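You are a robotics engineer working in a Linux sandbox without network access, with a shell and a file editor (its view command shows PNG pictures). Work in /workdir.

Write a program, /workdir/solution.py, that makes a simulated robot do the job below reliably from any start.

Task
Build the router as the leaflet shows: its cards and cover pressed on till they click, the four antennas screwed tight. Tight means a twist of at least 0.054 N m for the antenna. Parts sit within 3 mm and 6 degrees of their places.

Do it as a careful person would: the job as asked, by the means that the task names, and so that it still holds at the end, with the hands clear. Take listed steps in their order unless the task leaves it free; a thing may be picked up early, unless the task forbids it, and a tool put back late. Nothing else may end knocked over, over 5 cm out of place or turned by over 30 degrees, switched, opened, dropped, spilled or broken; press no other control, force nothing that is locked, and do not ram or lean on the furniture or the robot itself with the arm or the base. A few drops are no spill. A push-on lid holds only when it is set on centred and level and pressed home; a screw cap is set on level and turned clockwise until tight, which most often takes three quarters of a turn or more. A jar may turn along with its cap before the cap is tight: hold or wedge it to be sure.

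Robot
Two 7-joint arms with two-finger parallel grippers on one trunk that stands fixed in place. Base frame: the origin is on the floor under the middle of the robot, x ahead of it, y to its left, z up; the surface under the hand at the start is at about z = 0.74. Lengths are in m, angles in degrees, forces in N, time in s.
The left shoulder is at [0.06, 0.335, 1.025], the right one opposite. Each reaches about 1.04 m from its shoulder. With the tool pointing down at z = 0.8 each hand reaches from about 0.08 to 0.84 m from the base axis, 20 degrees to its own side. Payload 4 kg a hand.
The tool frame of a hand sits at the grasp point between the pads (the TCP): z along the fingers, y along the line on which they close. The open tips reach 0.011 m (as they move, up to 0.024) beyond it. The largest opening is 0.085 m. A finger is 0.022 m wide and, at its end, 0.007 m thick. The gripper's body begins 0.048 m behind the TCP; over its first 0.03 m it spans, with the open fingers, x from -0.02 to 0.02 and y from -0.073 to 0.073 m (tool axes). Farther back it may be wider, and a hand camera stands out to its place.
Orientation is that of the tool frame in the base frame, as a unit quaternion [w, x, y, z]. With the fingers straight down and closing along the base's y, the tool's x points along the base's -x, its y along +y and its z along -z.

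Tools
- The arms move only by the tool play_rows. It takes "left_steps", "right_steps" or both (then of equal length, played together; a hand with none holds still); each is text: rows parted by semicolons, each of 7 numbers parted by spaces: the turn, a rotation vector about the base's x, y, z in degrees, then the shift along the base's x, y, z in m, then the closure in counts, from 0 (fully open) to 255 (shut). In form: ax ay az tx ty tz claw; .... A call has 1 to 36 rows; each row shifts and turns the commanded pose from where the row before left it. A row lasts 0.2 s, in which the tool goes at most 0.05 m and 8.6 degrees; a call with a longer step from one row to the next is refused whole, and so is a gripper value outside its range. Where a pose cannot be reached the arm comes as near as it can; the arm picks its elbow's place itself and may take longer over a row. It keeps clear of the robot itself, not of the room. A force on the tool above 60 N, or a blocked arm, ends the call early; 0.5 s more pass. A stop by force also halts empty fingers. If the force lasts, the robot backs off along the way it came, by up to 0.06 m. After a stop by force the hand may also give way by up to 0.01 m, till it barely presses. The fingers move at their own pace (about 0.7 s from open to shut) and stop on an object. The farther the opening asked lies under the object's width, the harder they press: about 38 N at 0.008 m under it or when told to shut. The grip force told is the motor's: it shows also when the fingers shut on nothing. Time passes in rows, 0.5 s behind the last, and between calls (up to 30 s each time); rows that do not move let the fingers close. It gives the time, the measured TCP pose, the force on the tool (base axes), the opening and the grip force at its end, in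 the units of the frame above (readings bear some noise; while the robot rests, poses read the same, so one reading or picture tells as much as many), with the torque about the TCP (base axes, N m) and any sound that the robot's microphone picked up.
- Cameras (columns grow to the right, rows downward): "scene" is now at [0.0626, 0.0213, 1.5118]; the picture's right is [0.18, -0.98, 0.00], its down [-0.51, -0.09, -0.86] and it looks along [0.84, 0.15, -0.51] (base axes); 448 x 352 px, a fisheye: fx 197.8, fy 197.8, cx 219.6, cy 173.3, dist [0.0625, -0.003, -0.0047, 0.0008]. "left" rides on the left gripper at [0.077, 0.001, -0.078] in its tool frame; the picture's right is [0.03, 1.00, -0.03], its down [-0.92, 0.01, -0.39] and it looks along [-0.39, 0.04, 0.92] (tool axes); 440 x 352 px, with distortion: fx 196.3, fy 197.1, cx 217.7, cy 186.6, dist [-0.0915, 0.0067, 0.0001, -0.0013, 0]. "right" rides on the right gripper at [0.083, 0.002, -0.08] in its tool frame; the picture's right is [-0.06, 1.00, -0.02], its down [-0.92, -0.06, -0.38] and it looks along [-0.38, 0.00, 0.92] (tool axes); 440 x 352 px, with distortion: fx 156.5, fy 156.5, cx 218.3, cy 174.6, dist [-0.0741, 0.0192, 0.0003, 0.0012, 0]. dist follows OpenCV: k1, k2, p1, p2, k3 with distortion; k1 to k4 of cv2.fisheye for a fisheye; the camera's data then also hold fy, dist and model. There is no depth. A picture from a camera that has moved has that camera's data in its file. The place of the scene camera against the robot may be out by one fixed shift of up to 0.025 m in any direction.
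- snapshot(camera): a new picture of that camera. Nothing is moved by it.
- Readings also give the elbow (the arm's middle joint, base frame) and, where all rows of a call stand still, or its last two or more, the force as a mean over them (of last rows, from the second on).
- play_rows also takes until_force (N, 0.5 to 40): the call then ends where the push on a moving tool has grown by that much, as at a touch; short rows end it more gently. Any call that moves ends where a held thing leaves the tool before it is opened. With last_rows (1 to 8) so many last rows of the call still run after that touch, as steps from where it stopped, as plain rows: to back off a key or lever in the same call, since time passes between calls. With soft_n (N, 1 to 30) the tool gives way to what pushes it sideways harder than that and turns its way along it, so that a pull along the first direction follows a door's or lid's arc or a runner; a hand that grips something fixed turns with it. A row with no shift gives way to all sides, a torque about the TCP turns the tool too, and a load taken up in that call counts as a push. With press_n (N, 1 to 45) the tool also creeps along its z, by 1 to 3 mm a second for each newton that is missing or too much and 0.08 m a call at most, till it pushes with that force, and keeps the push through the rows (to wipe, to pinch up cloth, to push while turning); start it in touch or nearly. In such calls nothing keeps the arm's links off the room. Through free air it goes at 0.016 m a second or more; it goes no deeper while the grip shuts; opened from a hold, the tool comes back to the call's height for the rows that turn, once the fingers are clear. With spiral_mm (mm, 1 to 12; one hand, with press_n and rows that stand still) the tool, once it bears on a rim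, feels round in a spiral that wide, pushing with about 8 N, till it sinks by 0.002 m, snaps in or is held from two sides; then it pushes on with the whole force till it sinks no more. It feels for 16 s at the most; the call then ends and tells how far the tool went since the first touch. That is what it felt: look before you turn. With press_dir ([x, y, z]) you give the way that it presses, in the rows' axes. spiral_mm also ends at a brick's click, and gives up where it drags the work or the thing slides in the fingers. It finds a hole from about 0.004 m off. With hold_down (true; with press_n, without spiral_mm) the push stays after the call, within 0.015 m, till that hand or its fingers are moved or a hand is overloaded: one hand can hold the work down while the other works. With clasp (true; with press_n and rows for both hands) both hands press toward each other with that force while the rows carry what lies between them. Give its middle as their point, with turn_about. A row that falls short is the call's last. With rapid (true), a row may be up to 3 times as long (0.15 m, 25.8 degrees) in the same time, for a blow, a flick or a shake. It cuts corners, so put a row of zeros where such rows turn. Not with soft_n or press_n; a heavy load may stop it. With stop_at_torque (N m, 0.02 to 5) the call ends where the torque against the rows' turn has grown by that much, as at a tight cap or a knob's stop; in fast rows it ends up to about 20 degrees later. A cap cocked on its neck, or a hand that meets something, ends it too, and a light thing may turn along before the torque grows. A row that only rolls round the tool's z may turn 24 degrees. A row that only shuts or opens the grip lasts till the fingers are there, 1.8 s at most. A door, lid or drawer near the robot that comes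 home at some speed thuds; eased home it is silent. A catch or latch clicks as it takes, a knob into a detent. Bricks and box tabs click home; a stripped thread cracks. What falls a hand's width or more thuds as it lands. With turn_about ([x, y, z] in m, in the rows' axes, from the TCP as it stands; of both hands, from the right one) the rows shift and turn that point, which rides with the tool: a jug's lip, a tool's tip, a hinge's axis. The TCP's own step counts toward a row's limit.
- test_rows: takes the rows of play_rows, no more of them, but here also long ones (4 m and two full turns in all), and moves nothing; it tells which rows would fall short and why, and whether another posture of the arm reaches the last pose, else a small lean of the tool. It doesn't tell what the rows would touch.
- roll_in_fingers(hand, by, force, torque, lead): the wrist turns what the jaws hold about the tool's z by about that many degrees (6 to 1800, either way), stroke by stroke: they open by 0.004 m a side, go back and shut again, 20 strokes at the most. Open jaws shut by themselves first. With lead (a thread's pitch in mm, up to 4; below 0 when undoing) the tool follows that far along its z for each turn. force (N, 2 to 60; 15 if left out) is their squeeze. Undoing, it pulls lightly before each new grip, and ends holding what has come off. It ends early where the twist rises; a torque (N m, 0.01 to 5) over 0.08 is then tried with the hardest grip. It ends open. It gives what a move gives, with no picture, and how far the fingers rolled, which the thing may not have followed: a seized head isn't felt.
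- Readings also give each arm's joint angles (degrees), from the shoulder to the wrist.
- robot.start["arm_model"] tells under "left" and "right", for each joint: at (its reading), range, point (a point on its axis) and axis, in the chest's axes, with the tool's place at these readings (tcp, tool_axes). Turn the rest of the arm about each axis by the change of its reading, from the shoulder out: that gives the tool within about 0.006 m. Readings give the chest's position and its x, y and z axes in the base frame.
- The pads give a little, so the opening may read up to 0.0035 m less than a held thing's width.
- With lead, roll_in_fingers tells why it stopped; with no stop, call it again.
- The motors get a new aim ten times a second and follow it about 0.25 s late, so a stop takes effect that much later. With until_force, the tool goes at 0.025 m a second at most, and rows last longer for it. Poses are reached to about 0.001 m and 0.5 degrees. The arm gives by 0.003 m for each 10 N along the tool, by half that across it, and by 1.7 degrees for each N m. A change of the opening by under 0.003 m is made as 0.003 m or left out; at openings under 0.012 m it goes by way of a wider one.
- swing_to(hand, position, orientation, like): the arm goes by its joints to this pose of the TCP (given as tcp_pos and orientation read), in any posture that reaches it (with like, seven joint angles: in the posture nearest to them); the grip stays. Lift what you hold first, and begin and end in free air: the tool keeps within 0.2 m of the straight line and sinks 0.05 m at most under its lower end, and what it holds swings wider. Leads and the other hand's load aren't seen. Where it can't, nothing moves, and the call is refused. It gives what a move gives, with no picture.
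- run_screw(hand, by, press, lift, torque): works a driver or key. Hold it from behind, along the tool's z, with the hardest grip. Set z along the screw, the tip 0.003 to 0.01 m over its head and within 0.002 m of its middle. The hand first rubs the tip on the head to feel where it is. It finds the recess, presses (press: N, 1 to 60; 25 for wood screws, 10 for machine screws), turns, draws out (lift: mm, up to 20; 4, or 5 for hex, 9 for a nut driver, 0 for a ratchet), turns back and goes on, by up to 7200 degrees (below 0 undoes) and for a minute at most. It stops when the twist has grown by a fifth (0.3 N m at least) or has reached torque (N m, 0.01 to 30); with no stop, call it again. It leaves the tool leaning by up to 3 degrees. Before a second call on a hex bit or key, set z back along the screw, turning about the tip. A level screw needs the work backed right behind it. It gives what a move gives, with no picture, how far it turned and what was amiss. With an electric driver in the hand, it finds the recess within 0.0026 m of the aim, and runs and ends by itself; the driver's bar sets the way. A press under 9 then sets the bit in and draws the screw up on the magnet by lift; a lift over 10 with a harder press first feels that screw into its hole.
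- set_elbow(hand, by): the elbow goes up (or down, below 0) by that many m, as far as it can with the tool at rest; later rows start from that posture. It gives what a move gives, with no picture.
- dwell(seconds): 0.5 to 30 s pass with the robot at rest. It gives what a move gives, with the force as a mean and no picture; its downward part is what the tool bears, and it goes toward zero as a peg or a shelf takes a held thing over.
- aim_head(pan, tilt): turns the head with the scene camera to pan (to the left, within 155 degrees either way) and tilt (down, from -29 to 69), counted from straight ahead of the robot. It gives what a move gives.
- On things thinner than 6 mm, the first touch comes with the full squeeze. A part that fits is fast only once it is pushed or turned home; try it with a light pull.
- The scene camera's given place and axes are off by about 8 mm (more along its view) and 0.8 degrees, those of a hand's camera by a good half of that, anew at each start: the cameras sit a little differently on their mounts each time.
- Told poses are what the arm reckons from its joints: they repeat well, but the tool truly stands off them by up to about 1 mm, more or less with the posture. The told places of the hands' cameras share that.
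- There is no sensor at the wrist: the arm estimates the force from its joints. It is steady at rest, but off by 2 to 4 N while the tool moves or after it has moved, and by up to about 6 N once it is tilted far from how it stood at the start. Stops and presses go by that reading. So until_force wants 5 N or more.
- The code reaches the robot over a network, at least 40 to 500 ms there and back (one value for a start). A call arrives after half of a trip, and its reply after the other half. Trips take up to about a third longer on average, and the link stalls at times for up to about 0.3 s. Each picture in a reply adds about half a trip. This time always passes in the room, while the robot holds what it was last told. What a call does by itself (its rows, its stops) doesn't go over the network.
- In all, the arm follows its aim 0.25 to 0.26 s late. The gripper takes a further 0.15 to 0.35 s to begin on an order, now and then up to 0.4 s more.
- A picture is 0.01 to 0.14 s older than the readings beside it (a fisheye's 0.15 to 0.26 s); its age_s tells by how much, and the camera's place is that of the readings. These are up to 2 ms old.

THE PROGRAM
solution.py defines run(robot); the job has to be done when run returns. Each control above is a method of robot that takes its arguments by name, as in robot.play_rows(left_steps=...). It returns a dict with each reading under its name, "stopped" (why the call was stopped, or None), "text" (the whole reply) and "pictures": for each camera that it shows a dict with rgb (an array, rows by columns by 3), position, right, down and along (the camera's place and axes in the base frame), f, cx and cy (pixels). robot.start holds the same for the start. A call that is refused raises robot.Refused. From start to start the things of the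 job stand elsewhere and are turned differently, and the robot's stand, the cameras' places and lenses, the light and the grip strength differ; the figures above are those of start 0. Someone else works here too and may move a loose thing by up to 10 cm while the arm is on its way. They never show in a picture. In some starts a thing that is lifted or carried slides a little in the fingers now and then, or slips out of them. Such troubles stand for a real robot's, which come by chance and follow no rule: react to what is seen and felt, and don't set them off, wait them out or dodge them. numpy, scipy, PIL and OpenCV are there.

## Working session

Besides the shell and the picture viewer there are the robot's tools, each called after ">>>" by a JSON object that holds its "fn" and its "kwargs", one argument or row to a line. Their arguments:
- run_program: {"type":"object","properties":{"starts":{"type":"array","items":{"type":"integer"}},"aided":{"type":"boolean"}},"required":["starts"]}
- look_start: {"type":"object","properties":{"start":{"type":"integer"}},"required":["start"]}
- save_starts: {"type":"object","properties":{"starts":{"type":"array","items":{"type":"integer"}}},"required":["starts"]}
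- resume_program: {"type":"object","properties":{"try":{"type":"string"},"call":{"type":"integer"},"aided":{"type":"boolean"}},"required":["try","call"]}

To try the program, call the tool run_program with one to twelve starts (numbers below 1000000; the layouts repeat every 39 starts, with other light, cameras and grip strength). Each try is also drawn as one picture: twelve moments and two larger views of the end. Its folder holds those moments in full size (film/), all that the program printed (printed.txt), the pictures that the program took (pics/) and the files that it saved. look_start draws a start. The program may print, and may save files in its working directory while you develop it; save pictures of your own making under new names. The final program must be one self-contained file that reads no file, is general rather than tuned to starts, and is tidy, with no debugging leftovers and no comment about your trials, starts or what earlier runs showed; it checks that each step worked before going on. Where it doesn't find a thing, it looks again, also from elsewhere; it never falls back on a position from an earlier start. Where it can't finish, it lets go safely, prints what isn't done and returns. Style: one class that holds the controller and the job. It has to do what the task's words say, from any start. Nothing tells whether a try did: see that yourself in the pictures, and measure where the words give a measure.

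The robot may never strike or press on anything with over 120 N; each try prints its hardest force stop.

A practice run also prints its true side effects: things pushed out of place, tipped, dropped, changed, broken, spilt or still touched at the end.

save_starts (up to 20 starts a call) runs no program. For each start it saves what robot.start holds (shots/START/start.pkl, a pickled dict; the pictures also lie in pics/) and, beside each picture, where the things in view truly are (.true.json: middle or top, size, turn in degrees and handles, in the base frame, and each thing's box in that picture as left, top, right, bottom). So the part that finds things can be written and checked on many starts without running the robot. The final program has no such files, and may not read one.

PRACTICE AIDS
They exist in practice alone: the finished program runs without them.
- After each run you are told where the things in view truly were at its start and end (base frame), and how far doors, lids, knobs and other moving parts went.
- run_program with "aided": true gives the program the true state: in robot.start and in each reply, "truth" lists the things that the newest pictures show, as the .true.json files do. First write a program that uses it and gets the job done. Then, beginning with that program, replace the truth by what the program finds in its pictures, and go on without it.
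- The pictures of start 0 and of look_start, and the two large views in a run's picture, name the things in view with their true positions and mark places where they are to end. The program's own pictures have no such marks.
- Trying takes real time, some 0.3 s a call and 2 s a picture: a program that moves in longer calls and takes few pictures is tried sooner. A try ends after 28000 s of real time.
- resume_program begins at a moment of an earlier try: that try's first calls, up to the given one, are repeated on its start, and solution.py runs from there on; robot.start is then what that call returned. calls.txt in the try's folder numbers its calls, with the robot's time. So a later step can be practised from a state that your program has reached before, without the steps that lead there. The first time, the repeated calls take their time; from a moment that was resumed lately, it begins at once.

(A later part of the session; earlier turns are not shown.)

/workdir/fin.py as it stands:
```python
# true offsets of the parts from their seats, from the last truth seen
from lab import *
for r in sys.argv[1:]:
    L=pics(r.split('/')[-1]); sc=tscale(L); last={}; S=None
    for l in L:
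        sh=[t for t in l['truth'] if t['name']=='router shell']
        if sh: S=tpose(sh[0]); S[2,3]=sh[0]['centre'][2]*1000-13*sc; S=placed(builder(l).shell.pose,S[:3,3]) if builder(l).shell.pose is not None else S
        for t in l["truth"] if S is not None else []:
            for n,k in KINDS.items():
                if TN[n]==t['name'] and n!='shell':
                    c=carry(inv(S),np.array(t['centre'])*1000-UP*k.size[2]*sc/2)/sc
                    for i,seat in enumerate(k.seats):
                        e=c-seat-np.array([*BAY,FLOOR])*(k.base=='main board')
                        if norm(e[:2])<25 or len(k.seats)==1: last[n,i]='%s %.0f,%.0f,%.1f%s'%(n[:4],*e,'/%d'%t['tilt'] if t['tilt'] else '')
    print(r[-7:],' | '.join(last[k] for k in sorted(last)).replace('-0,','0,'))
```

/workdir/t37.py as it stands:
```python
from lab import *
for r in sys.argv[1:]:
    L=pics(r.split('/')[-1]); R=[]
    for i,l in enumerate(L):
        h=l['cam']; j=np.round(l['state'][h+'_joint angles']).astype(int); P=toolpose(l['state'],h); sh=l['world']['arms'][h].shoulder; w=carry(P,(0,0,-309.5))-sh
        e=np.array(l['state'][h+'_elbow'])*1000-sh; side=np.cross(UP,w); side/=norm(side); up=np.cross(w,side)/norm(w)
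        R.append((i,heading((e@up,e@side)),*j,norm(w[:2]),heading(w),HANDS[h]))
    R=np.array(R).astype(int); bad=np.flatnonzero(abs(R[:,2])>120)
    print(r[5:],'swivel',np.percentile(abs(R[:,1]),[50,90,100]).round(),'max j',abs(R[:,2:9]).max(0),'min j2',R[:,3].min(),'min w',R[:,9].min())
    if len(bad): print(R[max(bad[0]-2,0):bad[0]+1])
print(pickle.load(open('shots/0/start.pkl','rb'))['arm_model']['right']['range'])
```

>>> {"fn": "run_program", "kwargs": {
  "starts": [78,40,41,42,43,45,47,52,53,55,57,58],
  "aided": true
}}

```text
start 78: the program ran to its end; ended at 1859 s after 945 calls; force stops 0; side effects: none; picture: runs/023_start78/film.png
truly, at the start (base frame, m): main board middle [0.517, -0.246, 0.76], turned -96.0 degrees; copper heat sink middle [0.763, -0.149, 0.755], turned 64.0 degrees; small heat sink middle [0.669, -0.172, 0.754], turned -71.0 degrees; small heat sink middle [0.619, -0.167, 0.754], turned -113.0 degrees; cooling fan middle [0.624, -0.293, 0.753], turned 164.0 degrees; backup battery middle [0.569, -0.395, 0.748], turned -179.0 degrees; light guide middle [0.819, -0.201, 0.749], turned -74.0 degrees; blue radio card middle [0.784, -0.302, 0.751], turned 2.0 degrees; red radio card middle [0.806, -0.372, 0.744], turned -63.0 degrees; yellow radio card middle [0.714, -0.32, 0.751], turned 145.0 degrees; router cover middle [0.602, 0.322, 0.761], turned -95.0 degrees; antenna middle [0.759, 0.402, 0.812], turned -69.0 degrees; antenna middle [0.739, 0.36, 0.812], turned 148.0 degrees; antenna middle [0.759, 0.273, 0.812], turned -144.0 degrees; antenna middle [0.75, 0.23, 0.812], turned -93.0 degrees; teal router board middle [0.653, 0.05, 0.75], turned -93.0 degrees
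truly, at the end (base frame, m): router cover middle [0.681, 0.05, 0.778], turned 87.0 degrees; antenna middle [0.759, 0.132, 0.829], turned 122.0 degrees; antenna middle [0.756, 0.075, 0.829], turned -25.0 degrees; antenna middle [0.753, 0.018, 0.829], turned 44.0 degrees; antenna middle [0.75, -0.04, 0.829], turned 95.0 degrees
The router is built.
wall 2523 sim 1858 pics 190

start 40: the program ran to its end; ended at 2271 s after 891 calls; force stops 0; side effects: none; picture: runs/023_start40/film.png
truly, at the start (base frame, m): main board middle [0.42, -0.16, 0.767], turned -91.0 degrees; copper heat sink middle [0.632, -0.158, 0.765], turned 168.0 degrees; small heat sink middle [0.546, -0.275, 0.764], turned 12.0 degrees; small heat sink middle [0.484, -0.334, 0.764], turned 128.0 degrees; cooling fan middle [0.729, -0.296, 0.762], turned -4.0 degrees; backup battery middle [0.63, -0.315, 0.766], turned -132.0 degrees; light guide middle [0.711, -0.206, 0.766], turned 56.0 degrees; blue radio card middle [0.553, -0.166, 0.761], turned -131.0 degrees; red radio card middle [0.422, -0.321, 0.761], turned 125.0 degrees; yellow radio card middle [0.575, -0.338, 0.761], turned -99.0 degrees; router cover middle [0.49, 0.328, 0.772], turned -90.0 degrees; antenna middle [0.635, 0.414, 0.825], turned -68.0 degrees; antenna middle [0.626, 0.356, 0.825], turned -47.0 degrees; antenna middle [0.636, 0.289, 0.825], turned 46.0 degrees; antenna middle [0.656, 0.243, 0.825], turned -88.0 degrees; teal router board middle [0.568, 0.043, 0.759], turned -88.0 degrees
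truly, at the end (base frame, m): router cover middle [0.599, 0.044, 0.789], turned -88.0 degrees; antenna middle [0.675, 0.138, 0.844], turned 155.0 degrees; antenna middle [0.677, 0.077, 0.844], turned 22.0 degrees; antenna middle [0.679, 0.016, 0.844], turned -95.0 degrees; antenna middle [0.681, -0.046, 0.844], turned 148.0 degrees
The router is built.
wall 2757 sim 2271 pics 199

start 41: the program ran to its end; ended at 2416 s after 928 calls; force stops 0; side effects: none; picture: runs/023_start41/film.png
truly, at the start (base frame, m): main board middle [0.511, -0.354, 0.759], turned -92.0 degrees; copper heat sink middle [0.694, -0.248, 0.753], turned 54.0 degrees; small heat sink middle [0.445, -0.218, 0.751], turned -103.0 degrees; small heat sink middle [0.736, -0.433, 0.751], turned 91.0 degrees; cooling fan middle [0.586, -0.439, 0.75], turned -28.0 degrees; backup battery middle [0.647, -0.462, 0.753], turned -120.0 degrees; light guide middle [0.761, -0.28, 0.746], turned 94.0 degrees; blue radio card middle [0.507, -0.487, 0.745], turned 167.0 degrees; red radio card middle [0.591, -0.212, 0.748], turned 162.0 degrees; yellow radio card middle [0.744, -0.486, 0.746], turned -140.0 degrees; router cover middle [0.537, 0.234, 0.759], turned -94.0 degrees; antenna middle [0.67, 0.321, 0.812], turned -21.0 degrees; antenna middle [0.674, 0.26, 0.812], turned -137.0 degrees; antenna middle [0.681, 0.174, 0.812], turned 114.0 degrees; antenna middle [0.693, 0.14, 0.812], turned -92.0 degrees; teal router board middle [0.594, -0.049, 0.747], turned -92.0 degrees
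truly, at the end (base frame, m): router cover middle [0.622, -0.05, 0.777], turned -92.0 degrees; antenna middle [0.703, 0.037, 0.829], turned -112.0 degrees; antenna middle [0.701, -0.023, 0.829], turned 133.0 degrees; antenna middle [0.698, -0.083, 0.829], turned 38.0 degrees; antenna middle [0.696, -0.143, 0.829], turned 178.0 degrees
The router is built.
wall 3061 sim 2416 pics 227

start 42: the program ran to its end; ended at 2563 s after 944 calls; force stops 0; side effects: none; picture: runs/023_start42/film.png
truly, at the start (base frame, m): main board middle [0.43, -0.366, 0.76], turned 92.0 degrees; copper heat sink middle [0.625, -0.321, 0.758], turned -165.0 degrees; small heat sink middle [0.724, -0.426, 0.757], turned -61.0 degrees; small heat sink middle [0.55, -0.419, 0.757], turned -171.0 degrees; cooling fan middle [0.594, -0.366, 0.755], turned 145.0 degrees; backup battery middle [0.752, -0.353, 0.757], turned 17.0 degrees; light guide middle [0.736, -0.298, 0.759], turned 70.0 degrees; blue radio card middle [0.587, -0.284, 0.754], turned -60.0 degrees; red radio card middle [0.409, -0.131, 0.754], turned -52.0 degrees; yellow radio card middle [0.393, -0.071, 0.75], turned 15.0 degrees; router cover middle [0.49, 0.269, 0.764], turned -90.0 degrees; antenna middle [0.667, 0.355, 0.817], turned 176.0 degrees; antenna middle [0.623, 0.299, 0.817], turned 62.0 degrees; antenna middle [0.644, 0.275, 0.817], turned -163.0 degrees; antenna middle [0.652, 0.187, 0.817], turned -88.0 degrees; router shell middle [0.606, -0.007, 0.762], turned -88.0 degrees
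truly, at the end (base frame, m): router cover middle [0.596, -0.006, 0.782], turned -88.0 degrees; antenna middle [0.67, 0.086, 0.835], turned -93.0 degrees; antenna middle [0.672, 0.027, 0.835], turned 172.0 degrees; antenna middle [0.674, -0.033, 0.835], turned -73.0 degrees; antenna middle [0.676, -0.093, 0.835], turned 3.0 degrees
The router is built.
wall 3212 sim 2562 pics 234

start 43: the program ran to its end; ended at 1976 s after 794 calls; force stops 0; side effects: none; picture: runs/023_start43/film.png
truly, at the start (base frame, m): main board middle [0.49, -0.289, 0.76], turned -86.0 degrees; copper heat sink middle [0.64, -0.293, 0.754], turned -68.0 degrees; small heat sink middle [0.731, -0.25, 0.753], turned -111.0 degrees; small heat sink middle [0.732, -0.181, 0.753], turned 113.0 degrees; cooling fan middle [0.619, -0.347, 0.751], turned -102.0 degrees; backup battery middle [0.748, -0.364, 0.755], turned 90.0 degrees; light guide middle [0.695, -0.224, 0.755], turned 109.0 degrees; blue radio card middle [0.623, -0.232, 0.75], turned -109.0 degrees; red radio card middle [0.409, -0.126, 0.747], turned 122.0 degrees; yellow radio card middle [0.614, -0.403, 0.742], turned -18.0 degrees; router cover middle [0.485, 0.313, 0.76], turned -88.0 degrees; antenna middle [0.612, 0.413, 0.813], turned -165.0 degrees; antenna middle [0.63, 0.383, 0.813], turned -78.0 degrees; antenna middle [0.621, 0.31, 0.813], turned -127.0 degrees; antenna middle [0.649, 0.238, 0.813], turned -86.0 degrees; router shell middle [0.612, 0.044, 0.758], turned -86.0 degrees
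truly, at the end (base frame, m): router cover middle [0.602, 0.044, 0.778], turned -86.0 degrees; antenna middle [0.671, 0.138, 0.83], turned -129.0 degrees; antenna middle [0.676, 0.079, 0.83], turned -43.0 degrees; antenna middle [0.68, 0.02, 0.83], turned -91.0 degrees; antenna middle [0.685, -0.039, 0.83], turned -35.0 degrees
The router is built.
wall 2460 sim 1976 pics 179

start 45: the program ran to its end; ended at 1757 s after 778 calls; force stops 0; side effects: none; picture: runs/023_start45/film.png
truly, at the start (base frame, m): main board middle [0.463, -0.302, 0.761], turned 93.0 degrees; copper heat sink middle [0.665, -0.241, 0.758], turned 82.0 degrees; small heat sink middle [0.69, -0.399, 0.756], turned 82.0 degrees; small heat sink middle [0.523, -0.425, 0.756], turned -176.0 degrees; cooling fan middle [0.661, -0.358, 0.755], turned -65.0 degrees; backup battery middle [0.791, -0.42, 0.751], turned 146.0 degrees; light guide middle [0.74, -0.249, 0.759], turned 156.0 degrees; blue radio card middle [0.579, -0.253, 0.754], turned 29.0 degrees; red radio card middle [0.401, -0.038, 0.75], turned 39.0 degrees; yellow radio card middle [0.621, -0.394, 0.754], turned -51.0 degrees; router cover middle [0.488, 0.248, 0.764], turned -87.0 degrees; antenna middle [0.612, 0.363, 0.814], turned 123.0 degrees; antenna middle [0.624, 0.309, 0.814], turned 167.0 degrees; antenna middle [0.638, 0.255, 0.814], turned -114.0 degrees; antenna middle [0.648, 0.177, 0.814], turned -85.0 degrees; teal router board middle [0.577, -0.015, 0.752], turned -85.0 degrees
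truly, at the end (base frame, m): router cover middle [0.602, -0.011, 0.781], turned -85.0 degrees; antenna middle [0.669, 0.081, 0.831], turned 5.0 degrees; antenna middle [0.674, 0.024, 0.831], turned 49.0 degrees; antenna middle [0.679, -0.034, 0.831], turned 143.0 degrees; antenna middle [0.684, -0.091, 0.831], turned 156.0 degrees
The router is built.
wall 2245 sim 1757 pics 177

start 47: the program ran to its end; ended at 1787 s after 895 calls; force stops 0; side effects: none; picture: runs/023_start47/film.png
truly, at the start (base frame, m): main board middle [0.566, -0.426, 0.764], turned 153.0 degrees; copper heat sink middle [0.714, -0.179, 0.765], turned 25.0 degrees; small heat sink middle [0.785, -0.302, 0.764], turned -160.0 degrees; small heat sink middle [0.851, -0.229, 0.756], turned -92.0 degrees; cooling fan middle [0.646, -0.367, 0.762], turned 171.0 degrees; backup battery middle [0.723, -0.266, 0.766], turned -64.0 degrees; light guide middle [0.558, -0.268, 0.766], turned 69.0 degrees; blue radio card middle [0.894, -0.278, 0.753], turned 163.0 degrees; red radio card middle [0.552, -0.211, 0.761], turned 16.0 degrees; yellow radio card middle [0.665, -0.3, 0.761], turned -18.0 degrees; router cover middle [0.549, 0.26, 0.772], turned -88.0 degrees; antenna middle [0.707, 0.346, 0.823], turned -29.0 degrees; antenna middle [0.687, 0.281, 0.823], turned -129.0 degrees; antenna middle [0.682, 0.254, 0.823], turned -169.0 degrees; antenna middle [0.711, 0.185, 0.823], turned -86.0 degrees; teal router board middle [0.634, -0.01, 0.76], turned -86.0 degrees
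truly, at the end (base frame, m): router cover middle [0.661, -0.009, 0.789], turned -86.0 degrees; antenna middle [0.731, 0.084, 0.841], turned 96.0 degrees; antenna middle [0.735, 0.026, 0.841], turned -4.0 degrees; antenna middle [0.739, -0.033, 0.841], turned -85.0 degrees; antenna middle [0.743, -0.092, 0.841], turned 54.0 degrees
The router is built.
wall 2258 sim 1787 pics 186

start 52: the program ran to its end; ended at 1993 s after 954 calls; force stops 0; side effects: none; picture: runs/023_start52/film.png
truly, at the start (base frame, m): main board middle [0.494, -0.361, 0.771], turned 168.0 degrees; copper heat sink middle [0.694, -0.308, 0.767], turned 85.0 degrees; small heat sink middle [0.674, -0.472, 0.765], turned 32.0 degrees; small heat sink middle [0.597, -0.459, 0.765], turned -150.0 degrees; cooling fan middle [0.716, -0.455, 0.764], turned 25.0 degrees; backup battery middle [0.776, -0.452, 0.767], turned 32.0 degrees; light guide middle [0.77, -0.379, 0.768], turned 167.0 degrees; blue radio card middle [0.484, -0.187, 0.762], turned -75.0 degrees; red radio card middle [0.654, -0.22, 0.762], turned 14.0 degrees; yellow radio card middle [0.667, -0.412, 0.762], turned -9.0 degrees; router cover middle [0.554, 0.242, 0.773], turned -90.0 degrees; antenna middle [0.73, 0.34, 0.827], turned 137.0 degrees; antenna middle [0.725, 0.26, 0.827], turned -161.0 degrees; antenna middle [0.734, 0.212, 0.827], turned 50.0 degrees; antenna middle [0.72, 0.157, 0.827], turned -88.0 degrees; teal router board middle [0.632, -0.044, 0.761], turned -88.0 degrees
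truly, at the end (base frame, m): router cover middle [0.662, -0.042, 0.791], turned -88.0 degrees; antenna middle [0.738, 0.053, 0.845], turned -33.0 degrees; antenna middle [0.74, -0.009, 0.845], turned -63.0 degrees; antenna middle [0.742, -0.07, 0.845], turned 158.0 degrees; antenna middle [0.744, -0.132, 0.845], turned 21.0 degrees
The router is built.
wall 2387 sim 1993 pics 197

start 53: the program ran to its end; ended at 1894 s after 906 calls; force stops 0; side effects: none; picture: runs/023_start53/film.png
truly, at the start (base frame, m): main board middle [0.573, -0.175, 0.769], turned 79.0 degrees; copper heat sink middle [0.744, -0.066, 0.764], turned 47.0 degrees; small heat sink middle [0.769, -0.211, 0.762], turned -145.0 degrees; small heat sink middle [0.875, -0.28, 0.755], turned -39.0 degrees; cooling fan middle [0.716, -0.269, 0.761], turned -89.0 degrees; backup battery middle [0.777, -0.266, 0.764], turned 92.0 degrees; light guide middle [0.688, -0.228, 0.765], turned -21.0 degrees; blue radio card middle [0.504, 0.047, 0.757], turned -60.0 degrees; red radio card middle [0.684, -0.068, 0.759], turned 27.0 degrees; yellow radio card middle [0.746, -0.166, 0.759], turned 65.0 degrees; router cover middle [0.594, 0.382, 0.77], turned -89.0 degrees; antenna middle [0.759, 0.466, 0.822], turned 10.0 degrees; antenna middle [0.734, 0.433, 0.822], turned -170.0 degrees; antenna middle [0.731, 0.385, 0.822], turned -168.0 degrees; antenna middle [0.755, 0.304, 0.822], turned -87.0 degrees; teal router board middle [0.675, 0.111, 0.758], turned -87.0 degrees
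truly, at the end (base frame, m): router cover middle [0.703, 0.113, 0.787], turned 93.0 degrees; antenna middle [0.774, 0.205, 0.839], turned -5.0 degrees; antenna middle [0.777, 0.146, 0.839], turned 172.0 degrees; antenna middle [0.781, 0.088, 0.839], turned -172.0 degrees; antenna middle [0.784, 0.029, 0.839], turned -103.0 degrees
The router is built.
wall 2369 sim 1894 pics 177

start 55: the program ran to its end; ended at 1949 s after 906 calls; force stops 0; side effects: none; picture: runs/023_start55/film.png
truly, at the start (base frame, m): main board middle [0.471, -0.21, 0.753], turned -73.0 degrees; copper heat sink middle [0.708, -0.306, 0.747], turned -105.0 degrees; small heat sink middle [0.753, -0.264, 0.746], turned 140.0 degrees; small heat sink middle [0.631, -0.13, 0.746], turned -56.0 degrees; cooling fan middle [0.568, -0.294, 0.744], turned -104.0 degrees; backup battery middle [0.794, -0.37, 0.745], turned -137.0 degrees; light guide middle [0.741, -0.204, 0.748], turned 65.0 degrees; blue radio card middle [0.62, -0.205, 0.743], turned 78.0 degrees; red radio card middle [0.478, -0.424, 0.735], turned 37.0 degrees; yellow radio card middle [0.62, -0.364, 0.743], turned -161.0 degrees; router cover middle [0.508, 0.305, 0.753], turned -89.0 degrees; antenna middle [0.641, 0.384, 0.805], turned -115.0 degrees; antenna middle [0.681, 0.331, 0.805], turned 18.0 degrees; antenna middle [0.648, 0.306, 0.805], turned 110.0 degrees; antenna middle [0.67, 0.228, 0.805], turned -87.0 degrees; teal router board middle [0.591, 0.033, 0.741], turned -87.0 degrees
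truly, at the end (base frame, m): router cover middle [0.618, 0.036, 0.771], turned -87.0 degrees; antenna middle [0.689, 0.128, 0.823], turned 65.0 degrees; antenna middle [0.693, 0.069, 0.823], turned -168.0 degrees; antenna middle [0.696, 0.01, 0.823], turned -85.0 degrees; antenna middle [0.699, -0.048, 0.823], turned 92.0 degrees
The router is built.
wall 2440 sim 1948 pics 204

start 57: the program ran to its end; ended at 1707 s after 911 calls; force stops 0; side effects: none; picture: runs/023_start57/film.png
truly, at the start (base frame, m): main board middle [0.506, -0.211, 0.754], turned 100.0 degrees; copper heat sink middle [0.706, -0.222, 0.749], turned -164.0 degrees; small heat sink middle [0.776, -0.26, 0.748], turned 43.0 degrees; small heat sink middle [0.765, -0.449, 0.748], turned -156.0 degrees; cooling fan middle [0.618, -0.3, 0.746], turned -122.0 degrees; backup battery middle [0.811, -0.366, 0.747], turned -4.0 degrees; light guide middle [0.719, -0.419, 0.75], turned -47.0 degrees; blue radio card middle [0.765, -0.376, 0.745], turned -105.0 degrees; red radio card middle [0.612, -0.375, 0.745], turned 135.0 degrees; yellow radio card middle [0.641, -0.412, 0.745], turned 137.0 degrees; router cover middle [0.616, 0.262, 0.756], turned -97.0 degrees; antenna middle [0.784, 0.315, 0.81], turned 112.0 degrees; antenna middle [0.757, 0.28, 0.81], turned -131.0 degrees; antenna middle [0.749, 0.227, 0.81], turned 149.0 degrees; antenna middle [0.772, 0.158, 0.81], turned -95.0 degrees; teal router board middle [0.66, -0.031, 0.743], turned -95.0 degrees
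truly, at the end (base frame, m): router cover middle [0.689, -0.033, 0.774], turned -95.0 degrees; antenna middle [0.777, 0.052, 0.828], turned -92.0 degrees; antenna middle [0.772, -0.01, 0.828], turned 21.0 degrees; antenna middle [0.766, -0.071, 0.828], turned -57.0 degrees; antenna middle [0.761, -0.133, 0.828], turned 57.0 degrees
The router is built.
wall 2132 sim 1707 pics 177

start 58: the program ran to its end; ended at 1784 s after 815 calls; force stops 0; side effects: none; picture: runs/023_start58/film.png
truly, at the start (base frame, m): main board middle [0.497, -0.22, 0.769], turned 41.0 degrees; copper heat sink middle [0.617, -0.254, 0.763], turned 46.0 degrees; small heat sink middle [0.753, -0.32, 0.761], turned -152.0 degrees; small heat sink middle [0.584, -0.103, 0.761], turned 56.0 degrees; cooling fan middle [0.596, -0.303, 0.76], turned 80.0 degrees; backup battery middle [0.641, -0.105, 0.763], turned -2.0 degrees; light guide middle [0.719, -0.109, 0.764], turned 111.0 degrees; blue radio card middle [0.667, -0.199, 0.758], turned 128.0 degrees; red radio card middle [0.727, -0.237, 0.758], turned 16.0 degrees; yellow radio card middle [0.572, -0.361, 0.758], turned -144.0 degrees; router cover middle [0.523, 0.36, 0.769], turned -90.0 degrees; antenna middle [0.68, 0.43, 0.823], turned -119.0 degrees; antenna middle [0.69, 0.381, 0.823], turned -107.0 degrees; antenna middle [0.699, 0.309, 0.823], turned -154.0 degrees; antenna middle [0.689, 0.274, 0.823], turned -88.0 degrees; teal router board middle [0.6, 0.075, 0.757], turned -88.0 degrees
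truly, at the end (base frame, m): router cover middle [0.63, 0.076, 0.787], turned 92.0 degrees; antenna middle [0.706, 0.17, 0.841], turned 102.0 degrees; antenna middle [0.708, 0.109, 0.841], turned 130.0 degrees; antenna middle [0.71, 0.047, 0.841], turned 65.0 degrees; antenna middle [0.711, -0.014, 0.841], turned 117.0 degrees
The router is built.
wall 2274 sim 1784 pics 182
```

```bash
cd /workdir; cp -r src src_023; python sm.py runs/023_* | cut -c1-260; python fin.py runs/023_* | cut -c1-250; python t37.py runs/023_* | cut -c1-160
```

```text
# 023_start40
 red@131? R ok snap45 
 smal@209? R ok 
 smal@236? R ok 
 copp@262 R? ok 
 cove@397?? L ok snap30 
 ante@644 L ld-3.1,-0.0 STOP?? Lrest? Lrest L ok 
 ante@802 L ok 
# 023_start41
 yell@163? R ok snap38 
 smal@200? R ok 
 copp@256 R? ok 
 batt@319? R ok 
 fan@359? R ok 
 cove@393?55 R ok snap30 
 ante@828 L ok 
# 023_start42
 smal@209?5 R ok 
 smal@250 R notake?*3 R ok 
 copp@304? R ok 
 cove@445?16 L notake? R ok snap38 
 ante@724 L SLIP? Rrest R ok 
 ante@855 L ok 
# 023_start43
 cove@383? L ok snap22 
 ante@703 L ok 
# 023_start45
 cove@397? R ok snap22 
 ante@692 L ok 
# 023_start47
 blue@98? Rrest R ok snap30 
 smal@221? R? ok 
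 cove@408?4 L ok snap30 
 ante@792 L ok 
# 023_start52
 main@66 R NO(-0.7 2.3 4.1/4.5) R ok 
 ante@795 L SLIP? Lrest SLIP Lrest L ok 
# 023_start53
 smal@204? R ok 
 smal@234? R ok 
 ligh@291 R ok STOP 
 cove@406? L ok snap38 
 ante@801 L ok 
# 023_start55
 blue@91 R notake? R ok snap30 
 copp@266 R NO(0.7 0.6 2.0/3.6) R ld3.6,0.0 NO(0.7 -0.1 2.5/2.1) R NO(1.1 0.1 1.7/2.6) R ld2.2,-0.0 ok 
 ante@819 L ok 
# 023_start57
 ante@785 L ok 
# 023_start58
 main@64 R? ok 
 cove@389?4 L ok snap22 
 ante@726 L ok 
# 023_start78
 blue@97 Rrest SLIP? R ok snap30 
 red@157 Rrest L ok snap30 
 ante@837 L ok 
start40 ante 0,0,-1.9 | ante -1,0,-1.9 | ante 0,0,-1.9 | ante 0,0,-1.9 | batt 0,1,0.8 | blue 0,-1,0.8 | copp 0,-2,0.2 | cove 0,0,-0.1 | fan 0,-1,0.2 | ligh -1,1,0.2 | main 0,0,-0.3 | red  -1,-1,0.8 | smal 1,-1,0.8 | smal 0,0,0.7 | yell 0,-1,0.8
start41 ante 1,0,-3.2 | ante 1,0,-3.2 | ante 0,1,-3.2 | ante 0,0,-3.2 | batt -1,1,-0.1 | blue -1,-1,-0.2 | copp -1,0,-0.6 | cove 0,0,0.4 | fan -1,0,0.4 | ligh 0,1,-0.6 | main 0,0,-1.2 | red  -1,-1,-0.2 | smal -1,0,-0.1 | smal -1,0,-0.1 | yell 0,0,-0.
start42 ante -1,1,-2.1 | ante -1,1,-2.1 | ante -1,1,-2.1 | ante 0,1,-2.1 | batt 0,2,-0.1 | blue 0,0,-0.2 | copp -1,0,0.5 | cove 0,1,0.4 | fan -1,0,0.4 | ligh -1,0,0.5 | main -1,1,-0.1 | red  -1,0,-0.2 | smal 0,0,-0.1 | smal 0,0,-0.1 | yell -1,0,-0.2
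start43 ante 0,1,-2.4 | ante 0,0,-2.5 | ante 0,1,-2.5 | ante 0,0,-2.6 | batt 0,1,0.1 | blue -1,-1,0.8 | copp 0,0,0.5 | cove 0,1,0.6 | fan 0,-1,0.5 | ligh 1,0,0.6 | main 0,1,-0.1 | red  0,0,0.9 | smal -1,0,0.0 | smal -1,0,-0.0 | yell 0,0,0.9
start45 ante 0,1,-3.5 | ante 0,1,-3.5 | ante -1,1,-3.5 | ante 0,1,-3.5 | batt -2,2,0.2 | blue -2,0,-0.1 | copp -2,0,-0.3 | cove -1,0,0.1 | fan -1,0,-0.5 | ligh -1,0,-0.3 | main -2,1,-1.0 | red  -1,0,-0.1 | smal -1,0,0.2 | smal -1,0,0.1 | yell -2,1,-0
start47 ante 0,2,-2.0 | ante -1,1,-2.1 | ante -1,1,-2.1 | ante 0,0,-2.1 | batt 0,3,0.0 | blue -1,0,0.9 | copp -1,-1,0.6 | cove 0,1,0.8 | fan 0,0,0.5 | ligh 0,1,0.7 | main -1,0,-0.0 | red  -1,0,0.9 | smal -1,-1,0.0 | smal -1,-1,0.0 | yell -2,0,0.9
start52 ante 0,1,-3.1 | ante -1,1,-3.1 | ante 0,1,-3.1 | ante -1,1,-3.1 | batt -1,2,-0.3 | blue 0,0,-0.2 | copp 0,0,-0.8 | cove 0,1,-0.2 | fan 1,0,-0.8 | ligh -1,1,-0.8 | main 0,2,-1.3 | red  -1,1,-0.2 | smal 0,1,-0.3 | smal 0,0,-0.3 | yell 0,0,-0.3
start53 ante 1,0,-2.9 | ante 0,0,-2.9 | ante 1,-1,-2.9 | ante 1,0,-2.9 | batt -1,0,-0.0 | blue 1,-2,-0.1 | copp 1,-2,-0.4 | cove 0,-1,-0.3 | fan 1,-2,-0.6 | ligh -1,1,-0.4 | main 1,-1,-1.1 | red  0,-1,-0.1 | smal 0,-3,0.0 | smal -1,-2,-0.0 | yell 0,-
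start55 ante -1,0,-2.1 | ante 0,0,-2.1 | ante 0,0,-2.1 | ante 0,-1,-2.1 | batt -1,1,0.0 | blue -1,0,-0.2 | copp -1,-1,0.5 | cove -1,0,0.7 | fan 0,-1,0.4 | ligh 0,0,0.6 | main 0,0,-0.1 | red  -1,-1,-0.1 | smal -1,0,0.0 | smal 0,-1,-0.0 | yell -1,0,-0.
start57 ante 1,1,-2.5 | ante 1,0,-2.5 | ante 1,1,-2.5 | ante 1,1,-2.5 | batt 0,1,0.7 | blue 0,1,0.7 | copp 0,1,0.2 | cove 0,0,0.8 | fan 0,0,0.2 | ligh 0,0,0.2 | main 0,1,-0.3 | red  0,1,0.7 | smal 0,0,0.7 | smal 1,0,0.7 | yell 0,1,0.7
start58 ante 0,1,-2.9 | ante 0,1,-2.9 | ante -1,1,-2.9 | ante 0,0,-3.0 | batt 0,2,-0.2 | blue -1,1,-0.3 | copp -1,1,0.2 | cove 0,1,-0.1 | fan -1,0,0.2 | ligh 1,2,0.2 | main -1,1,-0.3 | red  -2,0,-0.3 | smal -1,0,-0.2 | smal -2,0,-0.3 | yell -1,0,-0.2
start78 ante 1,0,-2.2 | ante 0,0,-2.2 | ante 0,0,-2.2 | ante 1,0,-2.2 | batt 0,1,0.2 | blue 1,-2,-0.1 | copp 0,-2,-0.3 | cove 1,0,0.2 | fan 0,-1,0.6 | ligh 0,1,-0.2 | main 0,-1,0.1 | red  0,-1,-0.1 | smal 0,-2,0.2 | smal 0,-2,0.2 | yell 1,-2,-0.1
023_start40 swivel [15. 35. 60.] max j [ 80  72  68 132  77  91 105] min j2 6 min w 273
023_start41 swivel [17. 38. 58.] max j [ 90  71  71 133  66  83 104] min j2 5 min w 274
023_start42 swivel [12. 34. 50.] max j [ 89  66  60 132  66  83 124] min j2 5 min w 241
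023_start43 swivel [15. 33. 50.] max j [ 90  71  62 132  69  85 104] min j2 9 min w 290
023_start45 swivel [14. 36. 51.] max j [ 79  66  62 127  66  84 113] min j2 7 min w 272
023_start47 swivel [17. 40. 56.] max j [ 86  72  73 123  75  84 102] min j2 9 min w 346
023_start52 swivel [15. 37. 51.] max j [ 83  71  64 128  68  86 103] min j2 10 min w 293
023_start53 swivel [18. 42. 55.] max j [ 77  77  68 115  73  90 135] min j2 17 min w 395
023_start55 swivel [15. 37. 58.] max j [ 94  76  68 132  72  92 124] min j2 10 min w 297
023_start57 swivel [22. 44. 63.] max j [ 92  76  72 122  77  88 112] min j2 15 min w 324
023_start58 swivel [21. 40. 61.] max j [ 97  72  80 123  79  88 106] min j2 11 min w 328
023_start78 swivel [18. 40. 59.] max j [ 92  77  67 122  73  80 101] min j2 14 min w 339
[[-175.0, 175.0], [-126.0, 126.0], [-175.0, 175.0], [2.0, 145.0], [-175.0, 175.0], [-117.0, 117.0], [-175.0, 175.0]]
```

```bash
cd /workdir && python t32.py runs/023_* | cut -c1-200; grep -n "install antenna" runs/023_start40/moves.txt | cut -c1-60; awk '/^\[644 /{f=1} f' runs/023_start40/moves.txt | grep -v "refine\|pick_out" | sed -E 's/  +/ /g; s/stopped in row[^{]*//' | head -42 | cut -c1-210
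```

```text
42 anten p199 guess [-166   46] true [-205   -7    8] t90 y155 got e2 t90 0.80 c9.9 
52 anten p172 guess [-224   68] true [-227   88    7] t90 y-164 got e2 t91 0.77 c6.2 
52 anten p179 guess [-225   88] true [-227   93    7] t90 y15 got e1 t91 c6.0 
78 blue  p42 guess [235  14] true [294  65   5] t0 y12 got e1 t0 0.92 c3.7 
441:[439 p124 t990] === install antenna wall 1348
470:[529 p138 t1239] === install antenna wall 1630
503:[644 p154 t1559] === install antenna wall 2000
742:[802 p185 t2011] === install antenna wall 2509
[644 p154 t1559] height 18.56 [-95.0] err [ 0.8 0.7 -0.6] yaw 7.0 tilt 0.0/0
[644 p154 t1559] screw antenna True
[644 p154 t1559] === install antenna wall 2000
[650 p157 t1570] sits antenna False [-281.12 -39.4 -20.71] 0.0 -2.0
[650 p157 t1570] plan antenna left cost 0.5 w 12 open 28 lean 0 -> left cost 0.5 w 12 open 28 lean -0 True
[653 p158 t1576] line_up [ 3.99 -0.87 1.31 0.11 -0.23 0.11]
[654 p158 t1580] play_ l {'until_force': 6} {} F [1.0, -0.7, -2.3] M [0.09, 0.14, 0.3] [631.7 356.5 894.1] w 0.0288 0.1
[654 p158 t1580] feel [ 3.69 -1.07 -0.79 0.11 -0.23 0.11]
[656 p158 t1583] take antenna True 12.0 [ 4. 41. 12. 70. -8. 70. 8.]
[658 p159 t1586] check_load [ 0. 0. 0. 0. -0. 0.] None pre err [ 0.3 0.1 -1. ] yaw 2.1 tilt 0.4/0 post err [ 0.3 0.1 -1. ] yaw 2.1 tilt 0.4/0
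[658 p159 t1586] check_base [ 0.33 0.94 -0.04] err [ 1.7 -0.2 -2.4] yaw -0.1 tilt 0.1/0
[659 p159 t1589] line_up [ 4.26 0.02 1.09 -0.26 0.09 0.19]
[660 p159 t1592] play_ l {'until_force': 6} {} F [0.3, -1.7, -0.9] M [0.16, 0.14, 0.2] [685.9 76.1 920.3] w 0.012 47.5
[661 p159 t1594] play_ l {'until_force': 6} {} F [0.4, -1.6, -0.8] M [0.15, 0.14, 0.21] [685.8 76.1 920.3] w 0.012 48.5
[661 p159 t1594] feel [ 4.06 0.02 5.17 -0.26 0.09 0.19]
[662 p159 t1612] play_ l {'press_n': 8, 'spiral_mm': 3, 'press_dir': [0, 0, -1]} {'the left tool went since the first touch': [-0.0023, -0.0009, -0.0004]} F [2.1, 1.3, 5.6] M [-0.12, -0.25, 0.0] [683.3 75.3 919
[662 p159 t1612] lower False
[664 p160 t1614] check_load [-3.15 -0. -0.01 0. 0. -0. ] None pre err [ 2.1 -0.4 -2.4] yaw 0.5 tilt 1.4/3 post err [-0.7 1.1 -2.3] yaw 0.5 tilt 1.4/3
[664 p160 t1614] check_base [ 0.29 -0.04 -0.01] err [ 1.7 -0.5 -2.4] yaw -0.1 tilt 0.1/0
[668 p160 t1623] line_up [-3.9 1.01 -8.9 0.47 0.62 0.06]
[669 p160 t1625] play_ l {'until_force': 6} {'stops so far': 1} F [0.2, 1.0, 1.3] M [-0.17, 0.36, 0.13] [681.6 75.3 912.9] w 0.0115 47.3
[669 p160 t1625] feel [-2.9 1.01 -2.22 0.44 0.51 0.06]
[669 p160 t1625] lower True
[670 p160 t1627] play_ l {} {'stops so far': 1} F [0.7, -0.3, -1.5] M [-0.03, 0.1, 0.01] [682.4 75.6 912.2] w 0.0213 0.0
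[671 p160 t1628] play_ l {} {'stops so far': 1} F [0.6, -0.2, -2.1] M [-0.03, 0.1, 0.07] [682.1 75.8 955.5] w 0.0213 0.1
[672 p160 t1630] play_ l {} {'stops so far': 1} F [1.0, -0.4, -1.4] M [-0.05, 0.14, -0.05] [618.1 99.8 972.9] w 0.0851 0.0
[674 p161 t1633] play_ l {} {'stops so far': 1} F [0.0, -1.9, -1.4] M [-0.12, -0.14, -0.07] [606.1 158.8 938.8] w 0.0851 0.0
[676 p162 t1637] play_ l {} {'stops so far': 1} F [1.5, 0.5, -0.8] M [0.0, 0.26, 0.18] [552.9 66.5 945.3] w 0.0851 0.1
[678 p163 t1646] play_ l {} {'stops so far': 1} F [-0.6, -0.4, -0.1] M [-0.05, 0.04, 0.06] [701.6 108.2 881.9] w 0.0851 0.0
[680 p164 t1649] play_ l {} {'stops so far': 1} F [0.3, -1.9, -2.6] M [-0.13, -0.04, -0.02] [683. 176.6 866.2] w 0.0851 0.0
[682 p165 t1653] play_ l {} {'stops so far': 1} F [2.0, 0.2, -0.3] M [-0.02, 0.44, 0.17] [645. 66.8 862.4] w 0.0851 0.0
[683 p166 t1653] sits antenna False [-79.54 72.18 -22.03] 90.0 -4.0
[683 p166 t1653] plan antenna left cost 11.9 w 12 open 21 lean 21 -> left cost 4.5 w 12 open 28 lean 15 cramped False
[684 p166 t1669] play_ l {} {'stops so far': 1} F [0.2, 0.5, -0.3] M [-0.08, 0.09, -0.02] [748. 55.8 821.5] w 0.0213 0.0
[686 p167 t1672] play_ l {} {'stops so far': 1} F [0.1, 0.6, -0.3] M [-0.19, 0.04, 0.13] [751.6 56.2 806.2] w 0.0213 0.1
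[687 p167 t1674] play_ l {} {'stops so far': 1} F [-0.3, -0.4, -0.5] M [-0.06, -0.02, 0.15] [750.6 56.1 807.2] w 0.0213 0.1
[687 p167 t1674] line_up [ 0.24 -0.07 0.09 -0.2 -0.08 -0.23]
[688 p167 t1678] play_ l {'until_force': 6} {'stops so far': 1} F [0.0, -2.3, -1.3] M [0.22, 0.02, 0.13] [758.1 57.3 783.8] w 0.0213 0.0
[689 p167 t1679] play_ l {'until_force': 6} {'stops so far': 1} F [-1.3, -2.1, 1.6] M [0.08, 0.03, 0.19] [759.2 57.3 781.2] w 0.0213 0.0
[689 p167 t1679] feel [ 1.19 -0.17 3.07 -0.25 -0.5 -0.26]
[690 p167 t1681] play_ l {} {'stops so far': 1} F [1.4, -1.4, 0.3] M [0.01, 0.03, 0.16] [758.9 58.1 779.4] w 0.0115 47.8
[691 p167 t1682] play_ l {} {'stops so far': 1} F [0.2, -1.4, 0.7] M [0.09, 0.0, -0.07] [758.2 57.8 809. ] w 0.0115 47.7
```

```bash
cd /workdir && awk '/^\[266 /{f=1} /install light/{f=0} f' runs/023_start55/moves.txt | grep -v "pick_out\|until_force\|line_up" | sed -E 's/  +/ /g; s/stopped in row[^{]*//' | head -60 | cut -c1-190; grep -B3 -A3 "stopped" runs/023_start53/moves.txt | grep "stopped" | grep -v "changed by as much\|it sank" | cut -c1-300
```

```text
[266 p85 t525] refine small heat sink 0.78 3 [596. 31. 750.] err [ 0.4 -0.5 -0.2] yaw 0.3 tilt 0.0/0
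[266 p85 t525] check_base [ 1.27 -2.35 0.34] err [-0.7 -1.2 -0.6] yaw 0.4 tilt 0.0/0
[266 p85 t525] sits small heat sink True [-0.1 -0.54 0.01] 0.0 -0.1
[266 p85 t525] === install copper heat sink wall 799
[272 p88 t534] refine copper heat sink 0.86 3 [ 708. -307. 738.] err [ 0.2 -0.7 -0.4] yaw -0.1 tilt 0.0/0
[272 p88 t534] sits copper heat sink False [427.35 91.04 -11.46] 0.0 -18.5
[272 p88 t534] plan copper heat sink right cost 0.9 w 34 open 51 lean 0 -> right cost 1.2 w 34 open 47 lean 0 True
[274 p89 t537] refine copper heat sink 0.84 4 [ 708. -307. 738.] err [ 0.1 -0.7 -0.4] yaw -0.2 tilt 0.0/0
[276 p89 t541] feel [ 0.49 0.46 -0.61 -0.1 0.13 0.24]
[278 p89 t545] take copper heat sink True 34.4 [ 6. 60. 9. 55. -9. 66. -12.]
[280 p90 t548] check_load [ 0. 0. -0. 0. -0. -0.] None pre err [ 0.2 -0.2 -0.3] yaw 0.4 tilt 0.2/0 post err [ 0.2 -0.2 -0.3] yaw 0.4 tilt 0.2/0
[280 p90 t548] check_base [-0.26 -0.3 -0.25] err [-1. -0.9 -0.6] yaw 0.2 tilt 0.1/0
[283 p90 t556] feel [ 0.54 0.75 -0.29 -0.05 0.14 -0.29]
[283 p90 t556] lower True
[291 p93 t565] refine copper heat sink 0.86 3 [593. 114. 752.] err [ 0.5 -0.4 1.3] yaw -0.4 tilt 3.6/0
[291 p93 t565] check_base [ 0.09 0.34 -0.03] err [-0.7 -1. -0.6] yaw 0.1 tilt 0.1/0
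[291 p93 t565] sits copper heat sink False [0.7 0.55 1.98] 3.6 -0.5
[291 p93 t565] plan copper heat sink right cost 1.1 w 34 open 51 lean -4 -> right cost 1.1 w 34 open 51 lean 0 True
[293 p94 t569] refine copper heat sink 0.84 4 [593. 115. 751.] err [ 0.3 -0.1 0.9] yaw -0.2 tilt 1.7/0
[298 p94 t578] feel [ 0.64 -0.09 0.51 -0.01 -0.37 0.44]
[300 p94 t582] take copper heat sink True 34.4 [39. 65. -5. 39. 6. 74. 51.]
[302 p95 t583] check_load [ 3.64 0. 0.01 -0. 0. -0. ] None pre err [ 0.4 -0.2 1.9] yaw 0.3 tilt 0.2/2 post err [0.1 3.5 1.9] yaw 0.3 tilt 0.2/2
[302 p95 t583] check_base [-0.28 0.49 0.33] err [-1.2 -0.7 -0.6] yaw 0.4 tilt 0.1/0
[306 p95 t590] feel [ 0.61 0.44 5.12 0.05 0.09 -0.05]
[307 p95 t602] play_ r {'press_n': 8, 'spiral_mm': 3, 'press_dir': [0, 0, -1]} {'the right tool went since the first touch': [-0.0024, 0.001, -0.0036]} F [1.6, 0.5, 0.7] M [0.0, 0.26, -0.16]
[307 p95 t602] lower True
[315 p98 t611] refine copper heat sink 0.87 3 [592. 113. 752.] err [-0.5 -0.6 1.9] yaw -0.3 tilt 2.1/0
[315 p98 t611] check_base [ 1.12 -0.69 -0.06] err [-0.9 -0.8 -0.6] yaw 0.4 tilt 0.1/0
[315 p98 t611] sits copper heat sink False [ 0.66 -0.1 2.55] 2.1 -0.7
[315 p98 t611] plan copper heat sink right cost 1.1 w 34 open 51 lean -2 -> right cost 1.1 w 34 open 51 lean 0 True
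[317 p99 t615] refine copper heat sink 0.83 4 [592. 114. 751.] err [-0.4 -0.2 0.8] yaw 0.0 tilt 1.0/0
[320 p99 t622] feel [-0.52 -0.37 -0.37 -0.05 0.2 -0.25]
[322 p99 t625] take copper heat sink True 34.4 [41. 65. 6. 39. -5. 75. 55.]
[324 p100 t626] check_load [ 0. 0. 0. 0. 0. -0.] None pre err [-0.4 -0.3 1. ] yaw 0.4 tilt 0.2/1 post err [-0.4 -0.3 1. ] yaw 0.4 tilt 0.2/1
[324 p100 t626] check_base [ 0.17 -0.22 0.35] err [-1.1 -1. -0.6] yaw 0.7 tilt 0.1/0
[329 p100 t636] feel [ 1.05 0.52 1.48 0.17 -0.46 0.15]
[329 p100 t636] lower True
[337 p103 t645] refine copper heat sink 0.88 3 [592. 113. 751.] err [-0.1 -0.6 1. ] yaw -0.0 tilt 2.6/0
[337 p103 t645] check_base [-0.52 0.59 -0.1 ] err [-0.5 -0.5 -0.6] yaw -0.4 tilt 0.1/0
[337 p103 t645] sits copper heat sink False [1.07 0.07 1.68] 2.6 0.3
[337 p103 t645] plan copper heat sink right cost 1.0 w 34 open 51 lean 3 -> right cost 1.2 w 34 open 47 lean 0 True
[339 p104 t649] refine copper heat sink 0.82 4 [592. 113. 751.] err [-0.1 -0.8 0.9] yaw -0.0 tilt 3.3/0
[344 p104 t659] feel [ 0.26 0.14 -0.43 -0.11 0.08 0.01]
[346 p104 t662] take copper heat sink True 34.4 [ 50. 70. 37. 34. -32. 83. -27.]
[348 p105 t663] check_load [ 2.21 -0. 0. -0. 0. -0. ] None pre err [-0.5 -0.6 1.8] yaw 0.6 tilt 0.4/4 post err [ 1.8 -0.4 1.8] yaw 0.6 tilt 0.4/4
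[348 p105 t663] check_base [ 0.2 -0.21 -0.08] err [-0.7 -0.7 -0.6] yaw -0.5 tilt 0.1/0
[354 p105 t674] feel [ 0.43 0.04 4.93 -0.18 0.15 0. ]
[355 p105 t687] play_ r {'press_n': 8, 'spiral_mm': 3, 'press_dir': [0, 0, -1]} {'the right tool went since the first touch': [0.0029, -0.0012, -0.0021]} F [1.7, -0.9, -1.2] M [0.07, 0.29, -
[355 p105 t687] lower False
[357 p106 t688] check_load [ 0. 0. 0. -0. -0. -0.] None pre err [ 1.8 -0.2 1.2] yaw 0.4 tilt 0.3/3 post err [ 1.8 -0.2 1.2] yaw 0.4 tilt 0.3/3
[357 p106 t688] check_base [0.19 0.87 0.15] err [-0.8 -0.8 -0.6] yaw -0.3 tilt 0.1/0
[363 p106 t700] feel [ 0.3 -0.04 4.63 -0.18 0.15 0.08]
[364 p106 t717] play_ r {'press_n': 8, 'spiral_mm': 3, 'press_dir': [0, 0, -1]} {'the right tool went since the first touch': [0.0029, 0.0019, -0.0028]} F [0.6, 1.3, 4.9] M [-0.22, 0.37, -0.
[364 p106 t717] lower True
[372 p109 t726] refine copper heat sink 0.86 3 [594. 115. 750.] err [ 0.2 -0.8 -0.7] yaw -0.0 tilt 0.0/0
[372 p109 t726] check_base [-1.59 1.26 -0.31] err [-0.7 -0.1 -0.6] yaw 0.4 tilt 0.1/0
[372 p109 t726] sits copper heat sink True [0.38 0.14 0. ] 0.0 0.6
[330 p94 t683]     play_ r {'press_n': 45, 'press_dir': [0, 0, -1]} stopped in row 6 (right hand): the arm was blocked; the commanded pose is now the measured {'stops so far': 1} F [-2.6, -1.3, -0.3] M [0.08, -0.3, -0.03] [655.8 136.9 810.6] w 0.0 26.5
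```

```bash
cd /workdir && ls runs/023_start40 | grep -v state_ | head; sed -n '662,669p' runs/023_start40/calls.txt | cut -c1-420; awk '/^\[529 /{f=1} /^\[644 /{f=0} f' runs/023_start40/moves.txt | grep -v "refine\|pick_out" | sed -E 's/  +/ /g; s/stopped in row[^{]*//' | cut -c1-170; grep -h "line_up\|feel" runs/023_*/moves.txt | python -c "
import sys,re,numpy as np
A={'line_up':[],'feel':[]}
for l in sys.stdin:
    m=re.search(r'(line_up|feel) \[(.*)\]',l); A[m[1]].append(np.array(m[2].split(),float))
for k,a in A.items():
    a=np.array(a); print(k,len(a),np.percentile(np.hypot(a[:,0],a[:,1]),[50,90,97,99,100]).round(2),np.percentile(a[:,2],[0,1,10,50,90,99,100]).round(2))"
```

```text
calls.txt
film
film.png
moves.txt
pics
pics.pkl
printed.txt
solution.py
662 1611.9 s play_rows
663 1614.1 s play_rows
664 1614.4 s snapshot
665 1616.8 s play_rows
666 1618.9 s play_rows
667 1621.0 s play_rows
668 1623.1 s play_rows
669 1625.3 s play_rows
[529 p138 t1239] height 18.6 [148.0] err [ 0.8 -0.6 -0.5] yaw 4.2 tilt 0.0/0
[529 p138 t1239] screw antenna True
[529 p138 t1239] === install antenna wall 1630
[532 p138 t1248] swing r {} {} F [-0.4, -1.2, 1.2] M [0.33, 0.01, 0.07] [ 399.5 -419.8 1049.5] w 0.0851 0.1
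[538 p141 t1257] sits antenna False [-275.37 -31.58 -20.69] 0.0 -2.0
[538 p141 t1257] plan antenna left cost 0.7 w 12 open 28 lean 10 -> left cost 0.7 w 12 open 28 lean 10 True
[543 p142 t1267] line_up [-0. 0.01 0.56 -0.03 -0.44 0.34]
[544 p142 t1271] play_ l {'until_force': 6} {} F [0.4, 0.7, 0.5] M [-0.07, 0.11, 0.15] [635.4 290.7 895.9] w 0.028 0.1
[544 p142 t1271] feel [-0.1 0.31 -0.54 -0.03 -0.32 0.34]
[546 p142 t1275] take antenna True 12.0 [ -2. 35. -11. 82. 9. 54. -11.]
[548 p143 t1278] check_load [ 0. 0. 0. -0. 0. 0.] None pre err [ 1.3 0. -0.9] yaw -0.8 tilt 0.2/0 post err [ 1.3 0. -0.9] yaw -0.8 tilt 0.2/0
[548 p143 t1278] check_base [-0.04 0.98 -0.07] err [ 2.6 0.1 -2.4] yaw -0.0 tilt 0.1/0
[549 p143 t1281] line_up [-0.03 -0.07 -0.31 -0.15 -0.12 0.27]
[550 p143 t1284] play_ l {'until_force': 6} {} F [0.8, 0.2, -1.1] M [-0.1, 0.11, 0.21] [678.4 17.1 922.1] w 0.012 48.2
[551 p143 t1286] play_ l {'until_force': 6} {} F [0.6, 0.4, -1.2] M [-0.11, 0.08, 0.21] [678.4 17. 922.1] w 0.012 48.0
[551 p143 t1286] feel [ 0.07 -0.57 5.07 -0.15 -0.12 0.27]
[552 p143 t1300] play_ l {'press_n': 8, 'spiral_mm': 3, 'press_dir': [0, 0, -1]} {'the left tool went since the first touch': [0.0004, 0.0006, -0.0045]} F [-2.8, 1.1, 0.9
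[552 p143 t1300] lower True
[560 p146 t1312] check_base [ 0.03 -0.76 0.02] err [ 1.8 0.1 -2.4] yaw -0.0 tilt 0.1/0
[560 p146 t1312] sits antenna True [-0.16 -0.45 -0. ] 0.0 0.0
[560 p146 t1312] strokes left 20 10
[564 p148 t1319] height 21.88 [16.0] err [ 1.8 0.7 -0.3] yaw 1.0 tilt 0.0/0
[566 p148 t1325] play_ l {'until_force': 6} {} F [0.4, 0.5, -1.2] M [-0.09, 0.05, 0.08] [679.1 17.3 917.1] w 0.0263 0.1
[566 p148 t1325] feel [ 2.12 -0.49 0.04 -0. 0.11 -0.1 ]
[604 p150 t1442] height 18.93 [-95.0] err [ 0.8 0.7 -0.2] yaw 7.0 tilt 0.0/0
[606 p150 t1448] play_ l {'until_force': 6} {} F [0.1, -0.6, 0.3] M [0.08, 0.02, 0.14] [680.3 17.1 916. ] w 0.0263 0.0
[606 p150 t1448] feel [ 3.32 -0.69 -1.06 0.24 -0.2 0.15]
[624 p152 t1499] height 18.45 [-95.0] err [ 0.8 0.7 -0.7] yaw 7.0 tilt 0.0/0
[626 p152 t1505] play_ l {'until_force': 6} {} F [0.0, 0.0, -1.1] M [-0.14, -0.05, 0.06] [681.2 17. 916.3] w 0.0263 0.1
[626 p152 t1505] feel [ 4.22 -0.79 -0.76 -0.12 0.14 -0. ]
line_up 388 [0.24 0.62 0.99 4.04 4.96] [-8.9  -1.14 -0.56 -0.    0.59  1.09  1.31]
feel 566 [0.57 1.31 1.99 3.37 4.33] [-2.41 -1.14 -0.6   0.22  2.48  6.72  7.67]
```

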